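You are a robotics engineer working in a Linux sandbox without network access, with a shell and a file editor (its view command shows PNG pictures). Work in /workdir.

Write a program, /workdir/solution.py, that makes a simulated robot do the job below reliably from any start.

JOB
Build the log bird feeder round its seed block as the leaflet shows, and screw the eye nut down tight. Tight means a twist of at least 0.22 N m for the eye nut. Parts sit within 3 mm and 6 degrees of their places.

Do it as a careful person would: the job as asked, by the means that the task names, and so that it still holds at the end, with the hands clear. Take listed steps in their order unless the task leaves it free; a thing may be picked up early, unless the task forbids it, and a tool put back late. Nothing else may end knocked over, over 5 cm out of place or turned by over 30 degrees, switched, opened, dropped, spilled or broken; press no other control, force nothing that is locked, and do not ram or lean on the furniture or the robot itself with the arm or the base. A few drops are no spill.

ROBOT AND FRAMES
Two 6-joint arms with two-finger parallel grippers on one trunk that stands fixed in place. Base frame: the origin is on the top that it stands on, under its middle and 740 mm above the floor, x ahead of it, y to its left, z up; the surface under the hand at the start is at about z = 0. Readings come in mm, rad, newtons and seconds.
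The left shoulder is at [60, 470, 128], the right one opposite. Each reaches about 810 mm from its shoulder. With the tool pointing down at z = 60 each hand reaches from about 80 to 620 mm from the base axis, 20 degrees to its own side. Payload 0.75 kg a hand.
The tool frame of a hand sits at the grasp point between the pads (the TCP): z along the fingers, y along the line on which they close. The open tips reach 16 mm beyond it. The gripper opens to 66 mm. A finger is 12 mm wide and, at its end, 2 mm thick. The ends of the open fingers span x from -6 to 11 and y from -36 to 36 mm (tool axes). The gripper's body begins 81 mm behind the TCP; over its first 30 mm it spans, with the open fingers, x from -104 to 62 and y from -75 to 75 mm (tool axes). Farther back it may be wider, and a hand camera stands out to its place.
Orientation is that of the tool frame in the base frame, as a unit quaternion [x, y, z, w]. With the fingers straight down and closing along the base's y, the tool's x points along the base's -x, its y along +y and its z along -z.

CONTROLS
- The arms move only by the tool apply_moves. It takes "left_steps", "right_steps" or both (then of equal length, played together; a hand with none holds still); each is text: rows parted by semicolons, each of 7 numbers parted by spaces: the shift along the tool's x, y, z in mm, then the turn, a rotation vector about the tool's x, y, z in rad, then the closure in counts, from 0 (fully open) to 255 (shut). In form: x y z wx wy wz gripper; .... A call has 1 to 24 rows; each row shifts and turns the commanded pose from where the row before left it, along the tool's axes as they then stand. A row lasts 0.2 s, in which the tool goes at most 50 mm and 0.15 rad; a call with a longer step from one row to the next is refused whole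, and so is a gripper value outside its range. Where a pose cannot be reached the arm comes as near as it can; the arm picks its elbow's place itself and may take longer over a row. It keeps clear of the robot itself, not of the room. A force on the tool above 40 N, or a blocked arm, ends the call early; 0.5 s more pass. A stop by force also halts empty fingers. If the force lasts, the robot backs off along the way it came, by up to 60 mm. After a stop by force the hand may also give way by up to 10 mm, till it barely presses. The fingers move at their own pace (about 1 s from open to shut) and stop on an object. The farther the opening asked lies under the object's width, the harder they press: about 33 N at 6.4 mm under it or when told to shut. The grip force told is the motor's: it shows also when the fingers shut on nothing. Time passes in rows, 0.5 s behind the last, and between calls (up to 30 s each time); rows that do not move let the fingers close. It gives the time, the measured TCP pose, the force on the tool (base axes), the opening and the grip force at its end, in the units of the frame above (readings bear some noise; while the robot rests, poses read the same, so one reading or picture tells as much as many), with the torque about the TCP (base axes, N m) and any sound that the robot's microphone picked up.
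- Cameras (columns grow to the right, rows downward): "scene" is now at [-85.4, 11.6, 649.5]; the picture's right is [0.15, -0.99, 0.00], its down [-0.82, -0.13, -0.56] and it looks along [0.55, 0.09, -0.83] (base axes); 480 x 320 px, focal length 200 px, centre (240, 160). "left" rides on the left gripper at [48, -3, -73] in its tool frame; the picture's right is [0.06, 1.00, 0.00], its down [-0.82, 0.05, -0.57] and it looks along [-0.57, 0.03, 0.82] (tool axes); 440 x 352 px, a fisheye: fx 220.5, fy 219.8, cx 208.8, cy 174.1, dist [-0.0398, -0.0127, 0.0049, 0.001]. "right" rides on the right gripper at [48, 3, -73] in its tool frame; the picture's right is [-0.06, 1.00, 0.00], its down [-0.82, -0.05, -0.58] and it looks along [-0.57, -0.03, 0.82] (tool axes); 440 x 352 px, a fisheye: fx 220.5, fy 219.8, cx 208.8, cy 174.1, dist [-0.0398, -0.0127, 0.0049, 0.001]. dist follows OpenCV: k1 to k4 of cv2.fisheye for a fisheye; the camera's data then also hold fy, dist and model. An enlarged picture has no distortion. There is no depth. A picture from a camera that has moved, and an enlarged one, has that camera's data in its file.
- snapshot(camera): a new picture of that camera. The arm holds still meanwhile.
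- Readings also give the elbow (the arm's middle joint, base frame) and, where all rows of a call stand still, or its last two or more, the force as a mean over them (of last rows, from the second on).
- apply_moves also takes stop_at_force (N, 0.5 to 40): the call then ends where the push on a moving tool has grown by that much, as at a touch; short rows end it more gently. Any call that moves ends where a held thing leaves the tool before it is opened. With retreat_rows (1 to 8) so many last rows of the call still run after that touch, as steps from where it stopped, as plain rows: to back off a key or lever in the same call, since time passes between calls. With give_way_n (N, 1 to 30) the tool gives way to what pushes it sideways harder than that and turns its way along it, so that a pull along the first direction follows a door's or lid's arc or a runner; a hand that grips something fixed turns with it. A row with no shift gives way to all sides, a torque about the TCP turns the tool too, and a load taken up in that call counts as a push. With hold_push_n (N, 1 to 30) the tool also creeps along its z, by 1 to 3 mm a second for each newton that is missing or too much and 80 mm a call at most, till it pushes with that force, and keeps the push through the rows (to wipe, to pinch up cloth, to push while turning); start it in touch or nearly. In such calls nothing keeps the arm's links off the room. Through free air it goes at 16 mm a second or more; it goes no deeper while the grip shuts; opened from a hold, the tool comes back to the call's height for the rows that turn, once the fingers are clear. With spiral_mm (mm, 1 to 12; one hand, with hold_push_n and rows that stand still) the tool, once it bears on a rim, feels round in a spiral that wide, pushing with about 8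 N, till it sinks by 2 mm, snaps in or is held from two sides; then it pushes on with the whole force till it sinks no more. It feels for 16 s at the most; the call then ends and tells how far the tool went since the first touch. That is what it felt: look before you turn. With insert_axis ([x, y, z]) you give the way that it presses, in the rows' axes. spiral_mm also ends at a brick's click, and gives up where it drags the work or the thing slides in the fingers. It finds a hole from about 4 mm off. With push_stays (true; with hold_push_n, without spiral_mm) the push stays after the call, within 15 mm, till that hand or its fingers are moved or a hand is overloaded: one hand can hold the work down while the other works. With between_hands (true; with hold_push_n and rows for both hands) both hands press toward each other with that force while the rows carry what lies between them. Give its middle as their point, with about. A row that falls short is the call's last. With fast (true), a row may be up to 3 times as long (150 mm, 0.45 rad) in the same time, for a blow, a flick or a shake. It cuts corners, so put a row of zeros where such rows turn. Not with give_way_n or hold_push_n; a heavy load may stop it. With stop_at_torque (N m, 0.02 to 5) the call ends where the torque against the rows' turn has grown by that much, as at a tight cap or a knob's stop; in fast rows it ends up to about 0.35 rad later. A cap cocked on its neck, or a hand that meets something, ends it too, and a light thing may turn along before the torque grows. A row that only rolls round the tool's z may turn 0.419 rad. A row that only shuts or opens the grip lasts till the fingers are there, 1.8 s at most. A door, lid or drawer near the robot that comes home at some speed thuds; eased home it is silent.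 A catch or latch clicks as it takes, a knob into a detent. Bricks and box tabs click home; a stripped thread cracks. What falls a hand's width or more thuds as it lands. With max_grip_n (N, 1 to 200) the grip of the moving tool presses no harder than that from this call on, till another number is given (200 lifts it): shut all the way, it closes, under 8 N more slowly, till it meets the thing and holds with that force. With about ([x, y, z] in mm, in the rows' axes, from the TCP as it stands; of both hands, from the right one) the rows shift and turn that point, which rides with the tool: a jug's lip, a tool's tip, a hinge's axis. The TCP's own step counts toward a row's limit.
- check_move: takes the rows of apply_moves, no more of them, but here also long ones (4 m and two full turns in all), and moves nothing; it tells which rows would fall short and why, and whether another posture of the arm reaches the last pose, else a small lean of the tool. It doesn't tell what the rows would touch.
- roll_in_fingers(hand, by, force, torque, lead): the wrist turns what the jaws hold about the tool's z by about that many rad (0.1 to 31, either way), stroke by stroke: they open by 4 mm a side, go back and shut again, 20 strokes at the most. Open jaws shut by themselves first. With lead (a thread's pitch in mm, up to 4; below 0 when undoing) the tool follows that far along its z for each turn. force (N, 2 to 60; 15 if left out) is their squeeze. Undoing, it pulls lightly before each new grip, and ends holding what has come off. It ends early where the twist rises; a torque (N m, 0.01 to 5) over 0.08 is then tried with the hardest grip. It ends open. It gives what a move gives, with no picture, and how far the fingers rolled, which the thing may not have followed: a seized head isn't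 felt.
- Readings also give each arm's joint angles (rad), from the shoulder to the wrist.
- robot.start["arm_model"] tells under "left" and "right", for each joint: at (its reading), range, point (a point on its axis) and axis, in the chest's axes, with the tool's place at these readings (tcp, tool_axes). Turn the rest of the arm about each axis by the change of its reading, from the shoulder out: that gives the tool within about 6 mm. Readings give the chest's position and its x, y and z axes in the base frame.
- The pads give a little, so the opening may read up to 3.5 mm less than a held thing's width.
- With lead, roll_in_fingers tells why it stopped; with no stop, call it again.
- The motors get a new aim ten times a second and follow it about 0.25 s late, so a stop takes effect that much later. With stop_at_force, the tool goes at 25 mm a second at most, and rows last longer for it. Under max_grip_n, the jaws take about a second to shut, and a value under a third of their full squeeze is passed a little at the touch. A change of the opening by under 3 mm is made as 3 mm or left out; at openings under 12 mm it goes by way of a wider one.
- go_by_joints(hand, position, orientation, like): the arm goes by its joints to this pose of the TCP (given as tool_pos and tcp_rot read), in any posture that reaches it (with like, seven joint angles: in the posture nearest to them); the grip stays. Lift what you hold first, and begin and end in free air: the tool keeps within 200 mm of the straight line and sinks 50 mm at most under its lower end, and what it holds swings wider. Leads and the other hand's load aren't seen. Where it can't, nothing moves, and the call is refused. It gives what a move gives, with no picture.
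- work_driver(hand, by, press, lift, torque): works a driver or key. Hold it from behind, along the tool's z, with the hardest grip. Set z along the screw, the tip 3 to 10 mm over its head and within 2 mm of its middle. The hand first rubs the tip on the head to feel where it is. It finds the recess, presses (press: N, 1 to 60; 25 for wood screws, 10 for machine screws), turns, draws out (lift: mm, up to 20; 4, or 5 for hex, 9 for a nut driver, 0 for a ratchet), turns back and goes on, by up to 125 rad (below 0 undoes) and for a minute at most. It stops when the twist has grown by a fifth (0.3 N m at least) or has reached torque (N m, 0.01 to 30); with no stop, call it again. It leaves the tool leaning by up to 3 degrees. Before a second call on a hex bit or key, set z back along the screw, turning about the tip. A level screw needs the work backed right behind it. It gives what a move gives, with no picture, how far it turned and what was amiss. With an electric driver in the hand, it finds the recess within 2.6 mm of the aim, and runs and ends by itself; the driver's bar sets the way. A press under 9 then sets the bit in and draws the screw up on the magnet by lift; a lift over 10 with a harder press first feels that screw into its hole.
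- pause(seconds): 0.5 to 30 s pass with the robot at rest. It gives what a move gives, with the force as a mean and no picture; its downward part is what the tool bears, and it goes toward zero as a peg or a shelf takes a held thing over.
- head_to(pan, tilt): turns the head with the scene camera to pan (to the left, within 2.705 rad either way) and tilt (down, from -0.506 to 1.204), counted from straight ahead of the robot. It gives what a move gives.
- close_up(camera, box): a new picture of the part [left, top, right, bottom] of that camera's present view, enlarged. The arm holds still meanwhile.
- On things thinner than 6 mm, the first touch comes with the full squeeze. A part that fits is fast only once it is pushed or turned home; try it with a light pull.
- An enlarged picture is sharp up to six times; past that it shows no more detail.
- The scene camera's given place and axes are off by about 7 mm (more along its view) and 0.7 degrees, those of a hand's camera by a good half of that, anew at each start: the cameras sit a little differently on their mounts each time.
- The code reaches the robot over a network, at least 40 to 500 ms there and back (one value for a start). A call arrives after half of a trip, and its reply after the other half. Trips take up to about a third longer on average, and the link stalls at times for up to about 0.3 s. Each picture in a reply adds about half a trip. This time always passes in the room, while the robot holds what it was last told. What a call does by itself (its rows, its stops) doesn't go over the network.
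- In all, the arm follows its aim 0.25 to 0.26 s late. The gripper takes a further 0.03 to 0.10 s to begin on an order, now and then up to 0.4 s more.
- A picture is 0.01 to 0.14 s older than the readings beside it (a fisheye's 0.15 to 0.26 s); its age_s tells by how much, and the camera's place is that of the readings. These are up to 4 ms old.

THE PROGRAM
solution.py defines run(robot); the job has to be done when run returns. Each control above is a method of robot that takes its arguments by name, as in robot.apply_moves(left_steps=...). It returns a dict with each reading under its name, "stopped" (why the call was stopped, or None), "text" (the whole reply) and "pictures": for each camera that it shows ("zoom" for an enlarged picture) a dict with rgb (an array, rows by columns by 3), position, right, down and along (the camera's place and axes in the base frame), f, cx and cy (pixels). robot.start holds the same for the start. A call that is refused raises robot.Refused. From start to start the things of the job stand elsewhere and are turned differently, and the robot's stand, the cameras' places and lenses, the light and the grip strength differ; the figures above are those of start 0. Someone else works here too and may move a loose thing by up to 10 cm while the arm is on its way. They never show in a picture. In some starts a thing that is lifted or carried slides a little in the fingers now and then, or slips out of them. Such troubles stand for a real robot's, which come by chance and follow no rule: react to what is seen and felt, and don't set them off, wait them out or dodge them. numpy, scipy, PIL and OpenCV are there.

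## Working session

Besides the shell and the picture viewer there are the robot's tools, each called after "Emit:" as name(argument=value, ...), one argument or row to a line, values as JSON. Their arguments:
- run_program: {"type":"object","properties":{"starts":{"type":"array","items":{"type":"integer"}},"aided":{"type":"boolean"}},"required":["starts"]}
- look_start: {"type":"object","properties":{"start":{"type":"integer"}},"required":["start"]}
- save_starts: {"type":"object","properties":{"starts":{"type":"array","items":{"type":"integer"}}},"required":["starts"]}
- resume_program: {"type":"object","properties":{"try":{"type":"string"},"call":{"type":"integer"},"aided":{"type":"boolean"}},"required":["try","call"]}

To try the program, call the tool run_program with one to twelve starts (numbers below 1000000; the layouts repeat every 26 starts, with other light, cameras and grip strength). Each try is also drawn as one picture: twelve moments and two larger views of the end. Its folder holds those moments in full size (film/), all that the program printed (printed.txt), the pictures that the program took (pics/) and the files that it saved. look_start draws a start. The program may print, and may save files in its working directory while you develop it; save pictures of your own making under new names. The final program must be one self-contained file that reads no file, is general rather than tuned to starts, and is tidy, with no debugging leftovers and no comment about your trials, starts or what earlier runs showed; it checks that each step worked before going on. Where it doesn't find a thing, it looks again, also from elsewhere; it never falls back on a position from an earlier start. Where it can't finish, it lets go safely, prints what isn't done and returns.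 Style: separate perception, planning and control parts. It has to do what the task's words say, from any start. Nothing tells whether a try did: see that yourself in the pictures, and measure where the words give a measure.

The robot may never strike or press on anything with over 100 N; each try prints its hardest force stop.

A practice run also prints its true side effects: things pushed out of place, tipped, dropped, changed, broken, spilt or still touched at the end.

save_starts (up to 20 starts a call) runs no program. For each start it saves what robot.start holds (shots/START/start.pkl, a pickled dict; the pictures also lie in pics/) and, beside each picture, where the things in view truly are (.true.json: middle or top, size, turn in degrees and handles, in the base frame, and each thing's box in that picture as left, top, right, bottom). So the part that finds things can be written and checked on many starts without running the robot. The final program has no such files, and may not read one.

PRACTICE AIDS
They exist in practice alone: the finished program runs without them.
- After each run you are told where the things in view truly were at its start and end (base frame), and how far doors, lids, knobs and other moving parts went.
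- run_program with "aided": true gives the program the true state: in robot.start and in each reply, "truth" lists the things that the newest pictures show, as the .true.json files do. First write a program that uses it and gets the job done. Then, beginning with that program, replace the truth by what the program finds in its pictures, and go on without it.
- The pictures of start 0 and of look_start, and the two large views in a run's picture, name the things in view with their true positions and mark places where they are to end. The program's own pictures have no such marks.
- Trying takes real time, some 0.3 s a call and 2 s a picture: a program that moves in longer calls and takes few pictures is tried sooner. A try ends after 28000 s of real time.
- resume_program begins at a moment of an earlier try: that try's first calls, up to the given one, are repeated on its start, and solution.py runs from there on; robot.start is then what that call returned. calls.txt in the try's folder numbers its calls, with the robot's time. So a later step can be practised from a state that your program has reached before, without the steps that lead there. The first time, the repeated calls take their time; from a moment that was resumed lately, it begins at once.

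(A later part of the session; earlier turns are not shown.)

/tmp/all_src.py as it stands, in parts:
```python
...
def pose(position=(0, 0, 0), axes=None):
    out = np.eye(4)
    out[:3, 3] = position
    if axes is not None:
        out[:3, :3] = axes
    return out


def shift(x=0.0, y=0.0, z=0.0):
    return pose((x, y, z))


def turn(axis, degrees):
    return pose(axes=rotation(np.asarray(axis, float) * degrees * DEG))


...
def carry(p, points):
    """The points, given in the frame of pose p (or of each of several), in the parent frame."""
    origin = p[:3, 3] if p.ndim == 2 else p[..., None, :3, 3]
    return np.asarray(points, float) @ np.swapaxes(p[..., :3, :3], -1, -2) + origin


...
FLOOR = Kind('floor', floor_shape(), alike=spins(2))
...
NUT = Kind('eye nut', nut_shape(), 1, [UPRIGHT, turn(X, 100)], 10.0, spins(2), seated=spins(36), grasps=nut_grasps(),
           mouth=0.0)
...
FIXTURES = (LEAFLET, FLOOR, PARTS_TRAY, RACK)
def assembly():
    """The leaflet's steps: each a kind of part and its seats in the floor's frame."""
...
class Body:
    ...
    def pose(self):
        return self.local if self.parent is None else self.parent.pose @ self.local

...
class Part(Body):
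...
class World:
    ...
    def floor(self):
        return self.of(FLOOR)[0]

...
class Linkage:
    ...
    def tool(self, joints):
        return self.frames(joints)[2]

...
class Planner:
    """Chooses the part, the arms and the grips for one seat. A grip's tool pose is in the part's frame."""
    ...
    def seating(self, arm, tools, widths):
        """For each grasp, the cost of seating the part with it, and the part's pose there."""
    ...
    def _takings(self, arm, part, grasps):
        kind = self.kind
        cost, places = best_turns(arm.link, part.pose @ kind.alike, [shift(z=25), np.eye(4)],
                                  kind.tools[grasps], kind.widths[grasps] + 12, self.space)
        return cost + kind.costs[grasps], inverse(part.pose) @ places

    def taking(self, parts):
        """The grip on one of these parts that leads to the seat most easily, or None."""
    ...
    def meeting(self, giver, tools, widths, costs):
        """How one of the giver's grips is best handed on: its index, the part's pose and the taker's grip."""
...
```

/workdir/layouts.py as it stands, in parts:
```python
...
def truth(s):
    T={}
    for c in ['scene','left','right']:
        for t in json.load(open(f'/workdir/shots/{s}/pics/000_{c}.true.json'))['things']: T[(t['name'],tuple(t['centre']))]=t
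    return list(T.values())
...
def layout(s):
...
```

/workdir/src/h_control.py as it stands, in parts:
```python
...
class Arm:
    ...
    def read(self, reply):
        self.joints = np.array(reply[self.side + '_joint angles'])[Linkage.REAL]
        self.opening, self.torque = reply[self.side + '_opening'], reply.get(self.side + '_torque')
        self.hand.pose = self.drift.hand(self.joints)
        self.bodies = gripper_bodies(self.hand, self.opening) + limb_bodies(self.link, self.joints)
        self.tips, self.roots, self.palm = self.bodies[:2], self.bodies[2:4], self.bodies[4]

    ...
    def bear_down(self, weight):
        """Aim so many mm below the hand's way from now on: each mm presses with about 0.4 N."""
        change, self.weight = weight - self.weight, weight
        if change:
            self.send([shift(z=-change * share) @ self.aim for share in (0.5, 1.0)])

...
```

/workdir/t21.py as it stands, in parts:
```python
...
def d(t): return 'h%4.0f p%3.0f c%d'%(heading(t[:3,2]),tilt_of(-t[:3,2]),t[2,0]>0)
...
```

Emit:
resume_program(
  try="027_start1",
  call=506,
  aided=true,
)

```text
start 1: the program ran to its end; ended at 1992 s after 578 calls; force stops 0; side effects: none; picture: runs/038_start1/film.png
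truly, at the start (base frame, mm): feeder floor middle [447.0, 13.0, 103.0], turned 99.0 degrees; notched log middle [598.0, -336.0, 26.0], turned 90.0 degrees; notched log middle [598.0, -184.0, 26.0], turned 90.0 degrees; notched log middle [554.0, -336.0, 26.0], turned 90.0 degrees; notched log middle [554.0, -184.0, 26.0], turned 90.0 degrees; notched log middle [510.0, -336.0, 26.0], turned 90.0 degrees; notched log middle [510.0, -184.0, 26.0], turned 90.0 degrees; notched log middle [466.0, -336.0, 26.0], turned 90.0 degrees; notched log middle [466.0, -184.0, 26.0], turned 90.0 degrees; notched log middle [422.0, -336.0, 26.0], turned 90.0 degrees; notched log middle [422.0, -184.0, 26.0], turned 90.0 degrees; seed block middle [591.0, 172.0, 49.0], turned 91.0 degrees; gable middle [458.0, 150.0, 46.0], turned -179.0 degrees; gable middle [458.0, 194.0, 46.0], turned -179.0 degrees; feeder roof middle [455.0, 366.0, 47.0], turned -176.0 degrees; copper collar middle [590.0, 262.0, 16.0], turned 91.0 degrees
truly, at the end (base frame, mm): feeder floor middle [466.0, 17.0, 103.0], turned 84.0 degrees; notched log middle [419.0, 23.0, 82.0], turned 84.0 degrees; notched log middle [468.0, 62.0, 98.0], turned -6.0 degrees; notched log middle [509.0, 13.0, 83.0], turned 84.0 degrees; notched log middle [459.0, -26.0, 99.0], turned -6.0 degrees; notched log middle [460.0, -27.0, 67.0], turned 174.0 degrees; notched log middle [469.0, 62.0, 66.0], turned -6.0 degrees; notched log middle [461.0, -28.0, 35.0], turned 174.0 degrees; notched log middle [420.0, 22.0, 51.0], turned 84.0 degrees; notched log middle [470.0, 62.0, 35.0], turned 174.0 degrees; notched log middle [509.0, 13.0, 51.0], turned 84.0 degrees; seed block middle [464.0, 17.0, 53.0], turned 11.0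 degrees; gable middle [418.0, 23.0, 134.0], turned 84.0 degrees; feeder roof middle [465.0, 18.0, 151.0], turned -96.0 degrees; copper collar middle [464.0, 18.0, 192.0], turned 19.0 degrees; eye nut middle [466.0, 17.0, 218.0], turned -71.0 degrees
oor [-0.5 -0.8  0.4]
  L165 c1022 l share 0.85 0.71 hand [-0.   0.  -0.5 -0.   0.1  0. ] floor [-0.2 -0.2 -0.1]
  grip left 5.8 33.2
stroke left 108 196.8 [-0.01, 0.07, -0.03, 0.0, 0.04]
S 1036 rel -9.0 mine -13 [197.0, 241.0] floor [465.0, 16.0, 103.0] 90.0
  L166 c1041 r share 0.67 0.69 hand [-0.1 -0.5 -0.1 -0.1  0.   0.2] floor [ 0.4  1.3 -1.1]
  L167 c1044 r share 0.69 0.65 hand [ 0.2  0.   0.4 -0.   0.1  0. ] floor [-0.3 -0.1 -0.1]
  L168 c1047 r share 0.74 0.68 hand [-0.   0.  -0.3 -0.   0.1  0. ] floor [ 0.3 -0.1 -0.1]
  grip right 5.8 32.9
stroke right 78 197.1 [0.12, 0.15, 0.16]
S 1060 rel -82.0 mine -86 [197.0, 241.0] floor [466.0, 16.0, 103.0] 90.0
  L169 c1065 l share 0.86 0.66 hand [-0.3  0.1  0.5  0.1 -0.1  0. ] floor [-1.3  0.1 -0.2]
  L170 c1068 l share 0.79 0.50 hand [ 0.  -0.3  1.3 -0.  -0.1 -0. ] floor [-0.1  0.3  0.3]
  grip left 5.8 33.3
stroke left 96 197.4 [0.2, 0.26, 0.22, 0.18, 0.33, 0.48]
S 1084 rel 25.0 mine 15 [196.0, 241.0] floor [466.0, 17.0, 103.0] 84.0
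xxxxxxxxxxxxxxxxxxxxxxxxxxxxxxxxxxxxxxxxxxxxxxxxxxxxxxxxxxxxxxxxxxxxxxxxxxxxxxxxxxxxxxxxxxxxxxxxxxxxxxxxxxxxxxxxxxxxxxxxxxxxxxxxxxxxxxxxxxxxxxxxxxxxxxxxxxxxxxxxxxxxxxxxxxxxxxxxxxxxxxxxxxxxxxxxxxxxxxxxxxxxxxxxxxxxxxxxxxxxxxxxxxxxxxxxxxxxxxxxxxxxxxxxxxxxxxxxxxxxxxxxxxxxxxxxxxxxxxxxxxxxxxxxxxxxxxxxxxxxxxxxxxxxxxxxxxxxxxxxxxxxxxxxxxxxxxxxxxxxxxxxxxxxxxxxxxxxxxxxxxxxxxxxxxxxxxxxxxxxxxxxxxxxxxxxxxxxxxxxxxxxxxxxxxxxxxxxxxxxxxxxxxxxxxxxxxxxxxxxxxxxxxxxxxxxxxxxxxxxxxxxxxxxxxxxxxxxxxxxxxxxxxxxxxxxxxxxxxxxxxxxxxxxxxxxxxxxxxxxxxxxxxxxxxxxxxxxxxxxxxxxxxxxxxxxxxxxxxxxxxxxxxxxxxxxxxxxxxxxxxxxxxxxxxxxxxxxxxxxxxxxxxxxxxxxxxxxxxxxxxxxxxxxxxxxxxxxxxxxxxxxxxxxxxxxxxxxxxxxxxxxxxxxxxxxxxxxxxxxxxxxxxxxxxxxxxxxxxxxxxxxxxxxxxxxxxxxxxxxxxxxxxxxxxxxxxxxxxxxxxxxxxxxxxxxxxxxxxxxxxxxxxxxxxxxxxxxxxxxxxxxxxxxxxxxxxxxxxxxxxxxxxxxxxxxxxxxxxxxxxxxxxxxxxxxxxxxxxxxxxxxxxxxxxxxxxxxxxxxxxxxxxxxxxxxxxxxxxxxxxxxxxxxxxxxxxxxxxxxxxxxxxxxxxxxxxxxxxxxxxxxxxxxxxxxxxxxxxxxxxxxxxxxxxxxxxxxxxxxxxxxxxxxxxxxxxxxxxxxxxxxxxxxxxxxxxxxxxxxxxxxxxxxxxxxxxxxxxxxxxxxxxxxxxxxxxxxxxxxxxxxxxxxxxxxxxxxxxxxxxxxxxxxxxxxxxxxxxxxxxxxxxxxxxxxxxxxxxxxxxxxxxxxxxxxxxxxxxxxxxxxxxxxxxxxxxxxxxxxxxxxxxxxxxxxxxxxxxxxxxxxxxxxxxxxxxxxxxxxxxxxxxxxxxxxxxxxxxxxxxxxxxxxxxxxxxxxxxxxxxxxxxxxxxxxxxxxxxxxxxxxxxxxxxxxxxxxxxxxxxxxxxxxxxxxxxxxxxxxxxxxxxxxxxxxxxxxxxxxxxxxxxxxxxxxxxxxxxxxxxxxxxxxxxxxxxxxxxxxxxxxxxxxxxxxxxxxxxxxxxxxxxxxxxxxxxxxxxxxxxxxxxxxxxxxxxxxxxxxxxxxxxxxxxxxxxxxxxxxxxxxxxxxxxxxxxxxxxxxxxxxxxxxxxxxxxxxxxxxxxxxxxxxxxxxxxxxxxxxxxxxxxxxxxxxxxxxxxxx
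```

```bash
cd /workdir && grep -v "^  L\|grip\|^xx" runs/038_start1/printed.txt | paste - - | cut -c1-220 | head -50
```

```text
stroke right 90 203.3 [-0.1, -0.39, -0.15, -0.09]	S 526 rel 85.0 mine 86 [203.0, 247.0] floor [450.0, 13.0, 103.0] 98.0
stroke left 108 202.4 [-0.12, -0.25, -0.17, -0.06, -0.05]	S 550 rel -23.0 mine -23 [202.0, 246.0] floor [452.0, 11.0, 103.0] 98.0
stroke right 72 202.5 [-0.38, -0.15, -0.05]	S 572 rel 84.0 mine 85 [202.0, 246.0] floor [452.0, 13.0, 103.0] 98.0
stroke left 108 202.0 [-0.12, -0.3, -0.21, -0.1, -0.03]	S 595 rel -22.0 mine -24 [202.0, 246.0] floor [453.0, 12.0, 103.0] 97.0
stroke right 72 202.0 [-0.33, -0.1, -0.09]	S 614 rel 85.0 mine 86 [202.0, 246.0] floor [454.0, 13.0, 103.0] 97.0
stroke left 108 201.4 [-0.09, -0.26, -0.16, -0.06, -0.06]	S 638 rel -24.0 mine -24 [201.0, 245.0] floor [455.0, 13.0, 103.0] 97.0
stroke right 72 201.6 [0.02, 0.0, 0.06]	S 660 rel 85.0 mine 85 [201.0, 245.0] floor [455.0, 14.0, 103.0] 96.0
stroke left 102 200.9 [-0.06, -0.1, -0.04, -0.06]	S 683 rel -18.0 mine -19 [201.0, 245.0] floor [455.0, 15.0, 103.0] 96.0
stroke right 72 201.0 [0.01, 0.04, -0.02]	S 702 rel 89.0 mine 90 [201.0, 245.0] floor [455.0, 15.0, 103.0] 96.0
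stroke left 108 200.4 [0.06, 0.05, -0.03, 0.03, -0.01]	S 726 rel -19.0 mine -19 [200.0, 244.0] floor [456.0, 14.0, 103.0] 96.0
stroke right 72 200.5 [0.02, 0.03, 0.02]	S 746 rel 89.0 mine 89 [200.0, 244.0] floor [456.0, 16.0, 103.0] 95.0
stroke left 108 199.9 [0.04, -0.01, 0.05, -0.06, 0.01]	S 769 rel -18.0 mine -19 [200.0, 244.0] floor [458.0, 15.0, 103.0] 95.0
stroke right 72 199.8 [0.06, 0.02, 0.05]	S 790 rel -90.0 mine -89 [200.0, 244.0] floor [459.0, 16.0, 103.0] 95.0
stroke left 108 199.4 [0.02, -0.04, -0.0, -0.02, -0.03]	S 812 rel -17.0 mine -18 [199.0, 243.0] floor [459.0, 16.0, 103.0] 94.0
stroke right 72 199.3 [0.02, 0.02, 0.03]	S 833 rel -90.0 mine -89 [199.0, 243.0] floor [459.0, 15.0, 103.0] 94.0
stroke left 108 198.8 [0.01, 0.05, -0.04, 0.01, 0.03]	S 856 rel -18.0 mine -18 [199.0, 243.0] floor [460.0, 14.0, 103.0] 94.0
stroke right 72 198.9 [0.03, -0.03, 0.0]	S 878 rel -90.0 mine -90 [199.0, 243.0] floor [460.0, 15.0, 103.0] 94.0
stroke left 96 198.4 [-0.02, -0.16, 0.03, 0.01]	S 903 rel -5.0 mine -5 [198.0, 242.0] floor [461.0, 15.0, 103.0] 94.0
stroke right 84 198.4 [0.17, 0.12, -0.0, -0.13, -0.03]	S 926 rel -89.0 mine -88 [198.0, 242.0] floor [461.0, 16.0, 103.0] 93.0
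stroke left 108 197.8 [0.01, 0.03, -0.02, 0.01, 0.02]	S 947 rel -16.0 mine -16 [198.0, 242.0] floor [463.0, 14.0, 103.0] 92.0
stroke right 72 197.9 [-0.04, 0.02, -0.02]	S 970 rel -88.0 mine -88 [198.0, 242.0] floor [464.0, 15.0, 103.0] 91.0
stroke left 96 197.4 [-0.06, -0.09, -0.01, -0.04]	S 991 rel -1.0 mine -4 [197.0, 241.0] floor [465.0, 15.0, 103.0] 91.0
stroke right 84 197.4 [0.09, -0.04, 0.02, 0.01]	S 1014 rel -85.0 mine -85 [197.0, 241.0] floor [465.0, 16.0, 103.0] 91.0
stroke left 108 196.8 [-0.01, 0.07, -0.03, 0.0, 0.04]	S 1036 rel -9.0 mine -13 [197.0, 241.0] floor [465.0, 16.0, 103.0] 90.0
stroke right 78 197.1 [0.12, 0.15, 0.16]	S 1060 rel -82.0 mine -86 [197.0, 241.0] floor [466.0, 16.0, 103.0] 90.0
stroke left 96 197.4 [0.2, 0.26, 0.22, 0.18, 0.33, 0.48]	S 1084 rel 25.0 mine 15 [196.0, 241.0] floor [466.0, 17.0, 103.0] 84.0
```

```bash
cd /workdir
python3 - <<'EOF'
from layouts import *
for s in range(26):
    T=truth(s);o=[]
    for t in T:
        n=t['name']
        odd=(n=='notched log' and (t['centre'][2]<24 or t['centre'][2]>28 or t['tilt']>3)) or (n=='gable' and t['tilt']>3) or (n=='seed block' and t['tilt']>3) or n=='eye nut' or (n=='copper collar' and t['tilt']>3) or (n=='feeder roof' and t['tilt']>1)
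        if odd: o.append('%s %s y%d t%d'%(n.split()[-1],[int(v) for v in t['centre']],t['yaw'],t['tilt']))
    print(s,' | '.join(o))
print(T[0])
EOF
```

```text
0 roof [395, 363, 42] y25 t4
1 roof [455, 366, 47] y-176 t3
2 block [700, 167, 26] y-83 t90
3 roof [347, 429, 42] y-17 t4
4 block [666, 133, 27] y-160 t90
5 block [539, 124, 27] y-5 t90 | gable [578, 305, 25] y5 t81 | nut [566, 406, 18] y155 t101
6 log [369, -120, 11] y99 t0 | block [600, 142, 27] y-11 t90
7 log [309, -335, 11] y-102 t0 | block [622, 42, 26] y-141 t90 | roof [404, 347, 45] y-112 t4
8 
9 
10 nut [576, 426, 15] y-60 t90
11 log [342, -159, 11] y-85 t41 | roof [405, 392, 42] y25 t4
12 
13 block [701, 218, 26] y-95 t90
14 roof [381, 423, 45] y-127 t5
15 log [356, -169, 11] y-88 t0 | roof [413, 394, 42] y6 t4
16 roof [378, 431, 42] y3 t4
17 block [524, 563, 27] y-173 t90
18 block [694, 164, 26] y51 t90
19 roof [423, 321, 42] y-22 t4 | nut [579, 340, 18] y-76 t101
20 
21 nut [598, 350, 33] y90 t0
22 
23 log [324, -221, 11] y-125 t0 | block [692, 205, 26] y-87 t90 | roof [412, 442, 43] y-105 t4 | nut [602, 396, 18] y-102 t101
24 log [317, -184, 11] y-101 t32 | block [643, 170, 26] y89 t90
25 log [285, -226, 11] y-45 t10 | roof [339, 419, 42] y-59 t4
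{'name': 'feeder floor', 'centre': [410.0, 53.0, 103.0], 'size': [170.0, 170.0, 206.0], 'yaw': 98.0, 'tilt': 0, 'foot_top_z': [0.0, 206.0], 'box': [436, 142, 444, 165]}
```

```bash
cd /workdir && cat > t24.py <<'EOF'
"""offline: nut plans over yaws"""
from layouts import *
exec(open('t21.py').read().split("for s in map")[0].split('import *')[1])
for s,xy in [(8,(600,430)),(19,(579,340)),(18,(602,396))]:
    B=layout(s);floor=[b for b in B if b.kind is FLOOR][0]
    obs=[b for b in B if b.kind in FIXTURES]+[Part(k,floor.pose@seat) for k,seats in assembly()[:-1] for seat in seats]
    seat=floor.pose@assembly()[-1][1][0]
    for yaw in range(0,360,30):
        t0=time.time();nut=Part(NUT,shift(*xy,10.7)@turn(Z,yaw)@NUT.rests[1]@shift(z=-20))
        nut.pose=shift(z=10.7-carry(nut.pose,NUT.shape.corners)[:,2].min())@nut.pose
        P=Planner(arms,obs+[nut],NUT,seat);g=P.taking([nut])
        if g is None: print(s,yaw,'FAIL',round(P.hardness,1),[round(P._takings(a,nut,np.arange(len(NUT.tools)))[0].min(),1) for a in arms]);continue
        c,place=P.seating(g.arm,g.tool[None],[g.width]);txt=''
        if c[0]>P.HAND_OVER+P.hardness:
            m=Planner(arms,obs,NUT,seat).meeting(g.arm,g.tool[None],np.array([g.width]),np.zeros(1))
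            if m and m[2].cost<c[0]:
                c,place=P.seating(m[2].arm,m[2].tool[None],[m[2].width])
                txt=f'HAND-OVER {m[1][:3,3].round()} {d(m[1]@g.tool)} | {d(m[1]@m[2].tool)} w{m[2].width} -> {d(place[0]@m[2].tool)}'
        print(s,yaw,f'cost {g.cost:4.1f} seat {c[0]:4.1f} {g.arm.side[0]} w{g.width} {d(nut.pose@g.tool)} ->',txt or d(place[0]@g.tool),'%.0fs'%(time.time()-t0),flush=True)
EOF
python3 t24.py
```

```text
8 0 cost 11.7 seat  4.1 l w18.0 h -90 p 30 c1 -> HAND-OVER [348.  22. 226.] h-105 p 73 c1 | h  82 p 39 c1 w7.0 -> h  90 p 55 c0 1s
8 30 cost 11.8 seat  4.1 l w18.0 h -60 p 30 c1 -> HAND-OVER [348.  22. 226.] h-105 p 73 c1 | h  82 p 39 c1 w7.0 -> h  90 p 55 c0 1s
8 60 cost 11.9 seat  4.1 l w18.0 h -30 p 30 c1 -> HAND-OVER [348.  22. 226.] h-105 p 73 c1 | h  82 p 39 c1 w7.0 -> h  90 p 55 c0 1s
8 90 cost 11.9 seat  4.1 l w18.0 h  -0 p 30 c0 -> HAND-OVER [385. -53. 226.] h -35 p 58 c1 | h 103 p 67 c1 w7.0 -> h  90 p 55 c0 1s
8 120 cost 11.9 seat  4.1 l w18.0 h  30 p 30 c1 -> HAND-OVER [348.  22. 226.] h-105 p 73 c1 | h  82 p 39 c1 w7.0 -> h  90 p 55 c0 1s
8 150 cost 11.8 seat  4.1 l w18.0 h  60 p 30 c1 -> HAND-OVER [348.  22. 226.] h-105 p 73 c1 | h  82 p 39 c1 w7.0 -> h  90 p 55 c0 1s
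8 180 cost 12.1 seat  4.1 l w18.0 h  90 p 18 c0 -> HAND-OVER [385. -53. 226.] h -22 p 62 c1 | h 103 p 67 c1 w7.0 -> h  90 p 55 c0 1s
8 210 cost 12.3 seat  3.8 l w18.0 h -60 p  6 c0 -> HAND-OVER [341.  20. 135.] h -86 p 74 c1 | h 111 p 19 c0 w7.0 -> h  90 p 55 c0 1s
8 240 cost 12.1 seat  3.8 l w18.0 h -30 p  6 c0 -> HAND-OVER [341.  20. 135.] h -86 p 74 c1 | h 111 p 19 c0 w7.0 -> h  90 p 55 c0 1s
8 270 cost 12.1 seat  3.8 l w18.0 h   0 p 12 c0 -> HAND-OVER [341.  20. 135.] h -82 p 71 c1 | h 111 p 19 c0 w7.0 -> h  90 p 55 c0 0s
8 300 cost 12.1 seat  3.8 l w18.0 h  30 p  6 c0 -> HAND-OVER [341.  20. 135.] h -86 p 74 c1 | h 111 p 19 c0 w7.0 -> h  90 p 55 c0 1s
8 330 cost 12.3 seat  3.8 l w18.0 h  60 p  6 c0 -> HAND-OVER [341.  20. 135.] h -86 p 74 c1 | h 111 p 19 c0 w7.0 -> h  90 p 55 c0 1s
19 0 cost  7.9 seat  0.7 l w18.0 h  90 p 12 c0 -> HAND-OVER [358. 126. 174.] h -67 p 47 c1 | h  75 p 48 c0 w7.0 -> h  79 p 40 c0 1s
19 30 cost  7.9 seat  0.7 l w18.0 h 120 p  6 c0 -> HAND-OVER [358. 126. 174.] h -66 p 53 c1 | h  75 p 48 c0 w7.0 -> h  79 p 40 c0 1s
19 60 cost  8.1 seat  0.7 l w18.0 h -30 p 30 c1 -> HAND-OVER [400. 119. 182.] h-114 p 69 c1 | h  52 p 52 c1 w7.0 -> h  79 p 40 c0 1s
19 90 cost  8.2 seat  0.7 l w18.0 h-171 p  0 c1 -> HAND-OVER [354.  37. 259.] h-115 p 43 c0 | h  44 p 57 c0 w7.0 -> h  79 p 40 c0 1s
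19 120 cost  8.0 seat  0.7 l w18.0 h-150 p  6 c0 -> HAND-OVER [358. 126. 174.] h -66 p 53 c1 | h  75 p 48 c0 w7.0 -> h  79 p 40 c0 1s
19 150 cost  7.9 seat  0.7 l w18.0 h-120 p 12 c0 -> HAND-OVER [358. 126. 174.] h -67 p 47 c1 | h  75 p 48 c0 w7.0 -> h  79 p 40 c0 1s
19 180 cost  7.9 seat  0.7 l w18.0 h -90 p 12 c0 -> HAND-OVER [358. 126. 174.] h -67 p 47 c1 | h  75 p 48 c0 w7.0 -> h  79 p 40 c0 1s
19 210 cost  7.9 seat  0.7 l w18.0 h -60 p 12 c0 -> HAND-OVER [358. 126. 174.] h -67 p 47 c1 | h  75 p 48 c0 w7.0 -> h  79 p 40 c0 1s
19 240 cost  8.0 seat  0.7 l w18.0 h -30 p 12 c0 -> HAND-OVER [358. 126. 174.] h -67 p 47 c1 | h  75 p 48 c0 w7.0 -> h  79 p 40 c0 1s
19 270 cost  8.0 seat  0.7 l w18.0 h   0 p 12 c0 -> HAND-OVER [358. 126. 174.] h -67 p 47 c1 | h  75 p 48 c0 w7.0 -> h  79 p 40 c0 1s
19 300 cost  8.0 seat  0.7 l w18.0 h  30 p 12 c0 -> HAND-OVER [358. 126. 174.] h -67 p 47 c1 | h  75 p 48 c0 w7.0 -> h  79 p 40 c0 1s
19 330 cost  7.9 seat  0.7 l w18.0 h  60 p 12 c0 -> HAND-OVER [358. 126. 174.] h -67 p 47 c1 | h  75 p 48 c0 w7.0 -> h  79 p 40 c0 1s
18 0 cost  6.8 seat  4.4 l w18.0 h  90 p 24 c0 -> h -49 p 76 c1 0s
18 30 FAIL 0.3 [np.float64(1.9), np.float64(inf)]
18 60 FAIL 0.3 [np.float64(2.8), np.float64(inf)]
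18 90 FAIL 0.3 [np.float64(1.9), np.float64(inf)]
18 120 FAIL 0.3 [np.float64(2.2), np.float64(inf)]
18 150 cost 10.5 seat  4.4 l w18.0 h-120 p 24 c0 -> h -49 p 76 c1 0s
18 180 cost  6.4 seat  4.4 l w18.0 h -90 p 24 c0 -> h -49 p 76 c1 0s
18 210 cost  6.6 seat  4.4 l w18.0 h -60 p 24 c0 -> h -49 p 76 c1 0s
18 240 cost  6.7 seat  4.4 l w18.0 h -30 p 24 c0 -> h -49 p 76 c1 0s
18 270 cost  6.6 seat  4.4 l w18.0 h  -0 p 24 c0 -> h -49 p 76 c1 0s
18 300 cost  6.7 seat  4.4 l w18.0 h  30 p 24 c0 -> h -49 p 76 c1 0s
18 330 cost  7.7 seat  4.4 l w18.0 h  60 p 24 c0 -> h -49 p 76 c1 0s
```

```bash
cd /workdir && cat t16.py; sed -n 1,60p t14.py; ls runs | grep 012
```

```text
from layouts import *
from t14 import pano
ims=[];keep={}
for s in map(int,sys.argv[1:]):
    t0=time.time();p=pano(s);cam=Camera(given_pose(p));cam.balance(p);v=View(p,cam);wide=View(pickle.load(open(f'runs/012_start{s}/data.pkl','rb'))[0],cam)
    W=World(find_table(wide));T=layout(s%26);print(s,end='')
    S=Search(v,[W.table]);B=[]
    for k in (RACK,FLOOR):
        b,sup=S.find(k);b=Body(b.pose,k.looks);b.kind=k;S.add(b);B.append(b);print(' %.2f'%sup,end='')
    lev=Body(np.eye(4));old=[b.pose for b in B]
    # bring the camera's height into line
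    dz=np.mean([b.position[2] for b in B]);d=cam.pose[:3,2]*dz/-cam.pose[2,2];cam.pose=shift(*d)@cam.pose
    for b in B: b.pose=shift(*d)@b.pose;lower(b,v.position,[])
    Fit([v],B,{cam:information(12,.7),**{b:rest_belief(b.kind) for b in B}},[W.table]).run((4,2,1.5))
    W.table=find_table(wide);W.parts=[Part(b.kind,b.pose) for b in B]
    W.discover(wide,[LEAFLET],[],.4)
    for bar in (.7,.6,.5): W.discover(v,KINDS,[],bar)
    B=W.parts
    for b in B: lower(b,v.position,[] if b.kind in FIXTURES else W.of(FLOOR,RACK,PARTS_TRAY))
    F=Fit([v],B,{cam:information(7,.7),**{b:rest_belief(b.kind,height=10 if b.kind is LEAFLET else None) for b in B}},[W.table]).run((4,2,1.5))
    print(' %.0fs'%(time.time()-t0),len(B),'\n   cam',(offset(cam.pose,given_pose(p))*[1,1,1,57,57,57]).round(1),' '.join('%s%.0f'%(b.kind.name[0],100*F.support(b)[0]) for b in B))
    ims.append(overlay(v,B,[W.table],S=1)[40:560,120:1380]);keep[s]=(cam.local,cam.gains,[(KINDS.index(b.kind),b.pose) for b in B])
pickle.dump(keep,open('found.pkl','wb'))
grid([cv2.resize(i,None,fx=.62,fy=.62,interpolation=cv2.INTER_AREA) for i in ims],2)
from dev import *
def pano(s):
    p,Zs=pickle.load(open(f'runs/012_start{s}/data.pkl','rb'))
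    rgb=np.vstack([np.hstack([Zs[3*j+i]['rgb'] for i in range(3)]) for j in range(2)])
    return dict(Zs[0],rgb=rgb)
if __name__=='__main__':
    grid([pano(s)['rgb'][:,:,::-1] for s in (28,33)],1)
012_start28
012_start31
012_start33
012_start35
012_start37
012_start40
012_start43
012_start47
012_start50
012_start51
```

```bash
cd /workdir && grep -h "seated" runs/021_start*/printed.txt | cut -c1-100 | head -50; grep -h "enter" runs/021_start*/printed.txt runs/027_start1/printed.txt | tr -s ' ' | tr '\n' ';'; python3 -c "
import pickle;s=pickle.load(open('shots/1/start.pkl','rb'));print(s['arm_model']['left']['range']);print(s.keys())"
```

```text
    seated [  0.8 294.6] [ 0.1 -1.   1.6  0.6 -0.1  0.1]
    seated [  0.8 354.4] [-0.5  0.2 -0.1 -0.3  0.   0. ]
    seated [  0.8 450.8] [ 0.7  0.1 -0.3  0.3  0.9 -0.2]
    seated [  0.8 474.2] [ 0.1  0.2 -0.1 -0.7  0.3 -0.4]
    seated [  0.7 447.6] [-0.2  1.1 -0.1  0.4  0.5  0.2]
    seated [  0.9 436.4] [ 0.5 -0.1  0.7 -0.1 -0.7 -0.1]
    seated [  0.8 443.3] [-0.3  0.5 -0.6  1.2  1.  -0.4]
    seated [  0.8 483.5] [-0.3 -0.3  0.6 -1.1  0.6 -0.4]
    seated [  0.8 456. ] [ 0.1  0.8  0.1 -0.2  0.6 -0.2]
    seated [  0.8 469.6] [-0.3 -0.4  1.4  0.4  0.5  0. ]
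    seated [  0.8 496.3] [ 0.7 -2.   1.5  0.7 -0.6  0.3]
    seated [  0.8 762.4] [-0.1 -0.   0.9 -0.   0.   0.1]
    seated [  0.9 757.7] [ 0.5  0.2  0.3 -0.4  0.3 -0.2]
    seated [  0.8 840.7] [ 0.4 -0.5  2.1  0.5  0.3 -0.1]
    seated [  0.7 387.6] [-0.3  0.1  1.1  1.1  0.3  0.2]
    seated [  0.8 422.6] [ 0.4 -0.2 -0.   0.1 -0.7 -0.2]
    seated [  0.7 409.6] [ 0.3 -2.4  0.6  0.1  0.8 -0. ]
    seated [  0.7 446.6] [ 0.2  0.4  1.1  0.1  0.1 -0.1]
    seated [  0.7 421.7] [ 0.2  0.5  0.3 -0.3  0.4  0. ]
    seated [  0.6 461.3] [ 0.3  0.3  0.5 -0.2 -0.3 -0.1]
    seated [  0.8 420.8] [-1.  -0.1  0.5  0.3 -0.5  0.2]
    seated [  0.7 455.4] [ 0.6  0.1  1.2  0.3  0.7 -0. ]
    seated [  0.7 437.9] [-0.2  0.2 -0.1 -0.6 -0.1 -0.3]
    seated [  0.5 469.9] [ 0.  -0.3  3.4 -1.  -2.5 -0.7]
    seated [  0.8 456.5] [ 0.1 -0.8  0.2  0.2  0.   0.7]
    seated [  0.5 500.1] [-1.   0.8  3.5 -7.8 -0.4  0.8]
    seated [  0.9 782.9] [-0.  -0.7  2.   0.1  0.6  0.1]
    seated [  0.9 913.4] [-0.1  0.1  4.9  0.2 -0.1  0.1]
    seated [  0.7 328.9] [-0.4 -0.3  1.1  0.3 -1.8  0. ]
    seated [  0.8 353.3] [-0.   0.8  0.2 -0.1  0.1  0.2]
    seated [  0.8 297.2] [-0.6  0.1 -0.9  0.1 -0.8  0.1]
    seated [  0.7 424.7] [ 0.3  0.4 -0.4 -1.1  0.4  0. ]
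    seated [  0.9 455.9] [ 0.4  0.8 -0.   0.3  0.6  0.2]
    seated [  0.9 451.6] [-0.4 -0.2  0.6  0.2 -0.1 -0.2]
    seated [  0.8 408.3] [-0.5  0.1  1.2 -0.4  0.8  0.2]
    seated [  0.7 446.3] [-0.5  0.4 -0.2  0.4  0.5 -0.2]
    seated [  0.6 451.9] [ 0.4  1.1 -0.2 -1.   0.3  0.1]
    seated [  0.8 433.8] [-0.8  1.1  1.5 -0.3 -1.4  0.1]
    seated [  0.8 463.1] [ 0.2 -0.1 -0.8  0.8  0.1 -0.4]
    seated [  0.9 808.6] [ 0.8  1.2  0.7 -0.3  0.4 -0.3]
    seated [  0.8 566.2] [ 0.3  0.8  1.6  0.4 -0.4  0.4]
    seated [  0.9 903.7] [ 0.3  0.6  2.4 -0.2  0.4 -0.1]
 enter [ 1.2 -0.1 -9.4]; enter [ 0.7 -0. -8.7]; enter [ 0.4 -0.2 -8.1]; enter [-2. -0.3 -8.7]; enter [ 0.1 0.4 -8.8]; enter [-1.7 1.1 -5.6]; enter [ 0.2 -0.5 1.4]; enter [-0.9 0.5 -1.2]; enter [ -0.7 -0.5 -10.5]; enter [-0.4 0. 0.5]; enter [-0.3 0.1 0.5]; enter [-0.6 0.3 0.6]; enter [-1.2 0.3 -2.4];[[-3.05433, 3.05433], [-1.81514, 1.22173], [0.0, 0.0], [0.03491, 3.10669], [-3.05433, 3.05433], [-1.8326, 2.19911], [-3.05433, 3.05433]]
dict_keys(['stopped', 'text', 't', 'left_tool_pos', 'left_tcp_rot', 'left_contact_force', 'left_torque', 'left_opening', 'left_finger_force', 'left_joint angles', 'left_elbow', 'right_tool_pos', 'right_tcp_rot', 'right_contact_force', 'right_torque', 'right_opening', 'right_finger_force', 'right_joint angles', 'right_elbow', 'chest position', 'chest axes', 'head pan, tilt', 'pictures', 'arm_model'])
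```

```bash
cd /workdir && wc -l src/*.py exp/*.py
```

```text
   270 src/a_geometry.py
   166 src/b_shapes.py
   120 src/b_tkinds.py
   339 src/c_vision.py
   173 src/d_search.py
    68 src/f_kinematics.py
   357 src/g_planning.py
   278 src/h_control.py
   150 src/i_looks.py
   278 src/j_job.py
    77 exp/dbg.py
    13 exp/direct.py
    23 exp/e1.py
    32 exp/e10.py
     9 exp/e11.py
    36 exp/e12.py
    29 exp/e13.py
    14 exp/e14.py
    22 exp/e15.py
    28 exp/e16.py
    12 exp/e2.py
    14 exp/e3.py
    30 exp/e4.py
    18 exp/e5.py
    25 exp/e6.py
    25 exp/e7.py
    13 exp/e8.py
    35 exp/e9.py
    10 exp/fix.py
    26 exp/simple.py
     6 exp/tell.py
  2696 total
```

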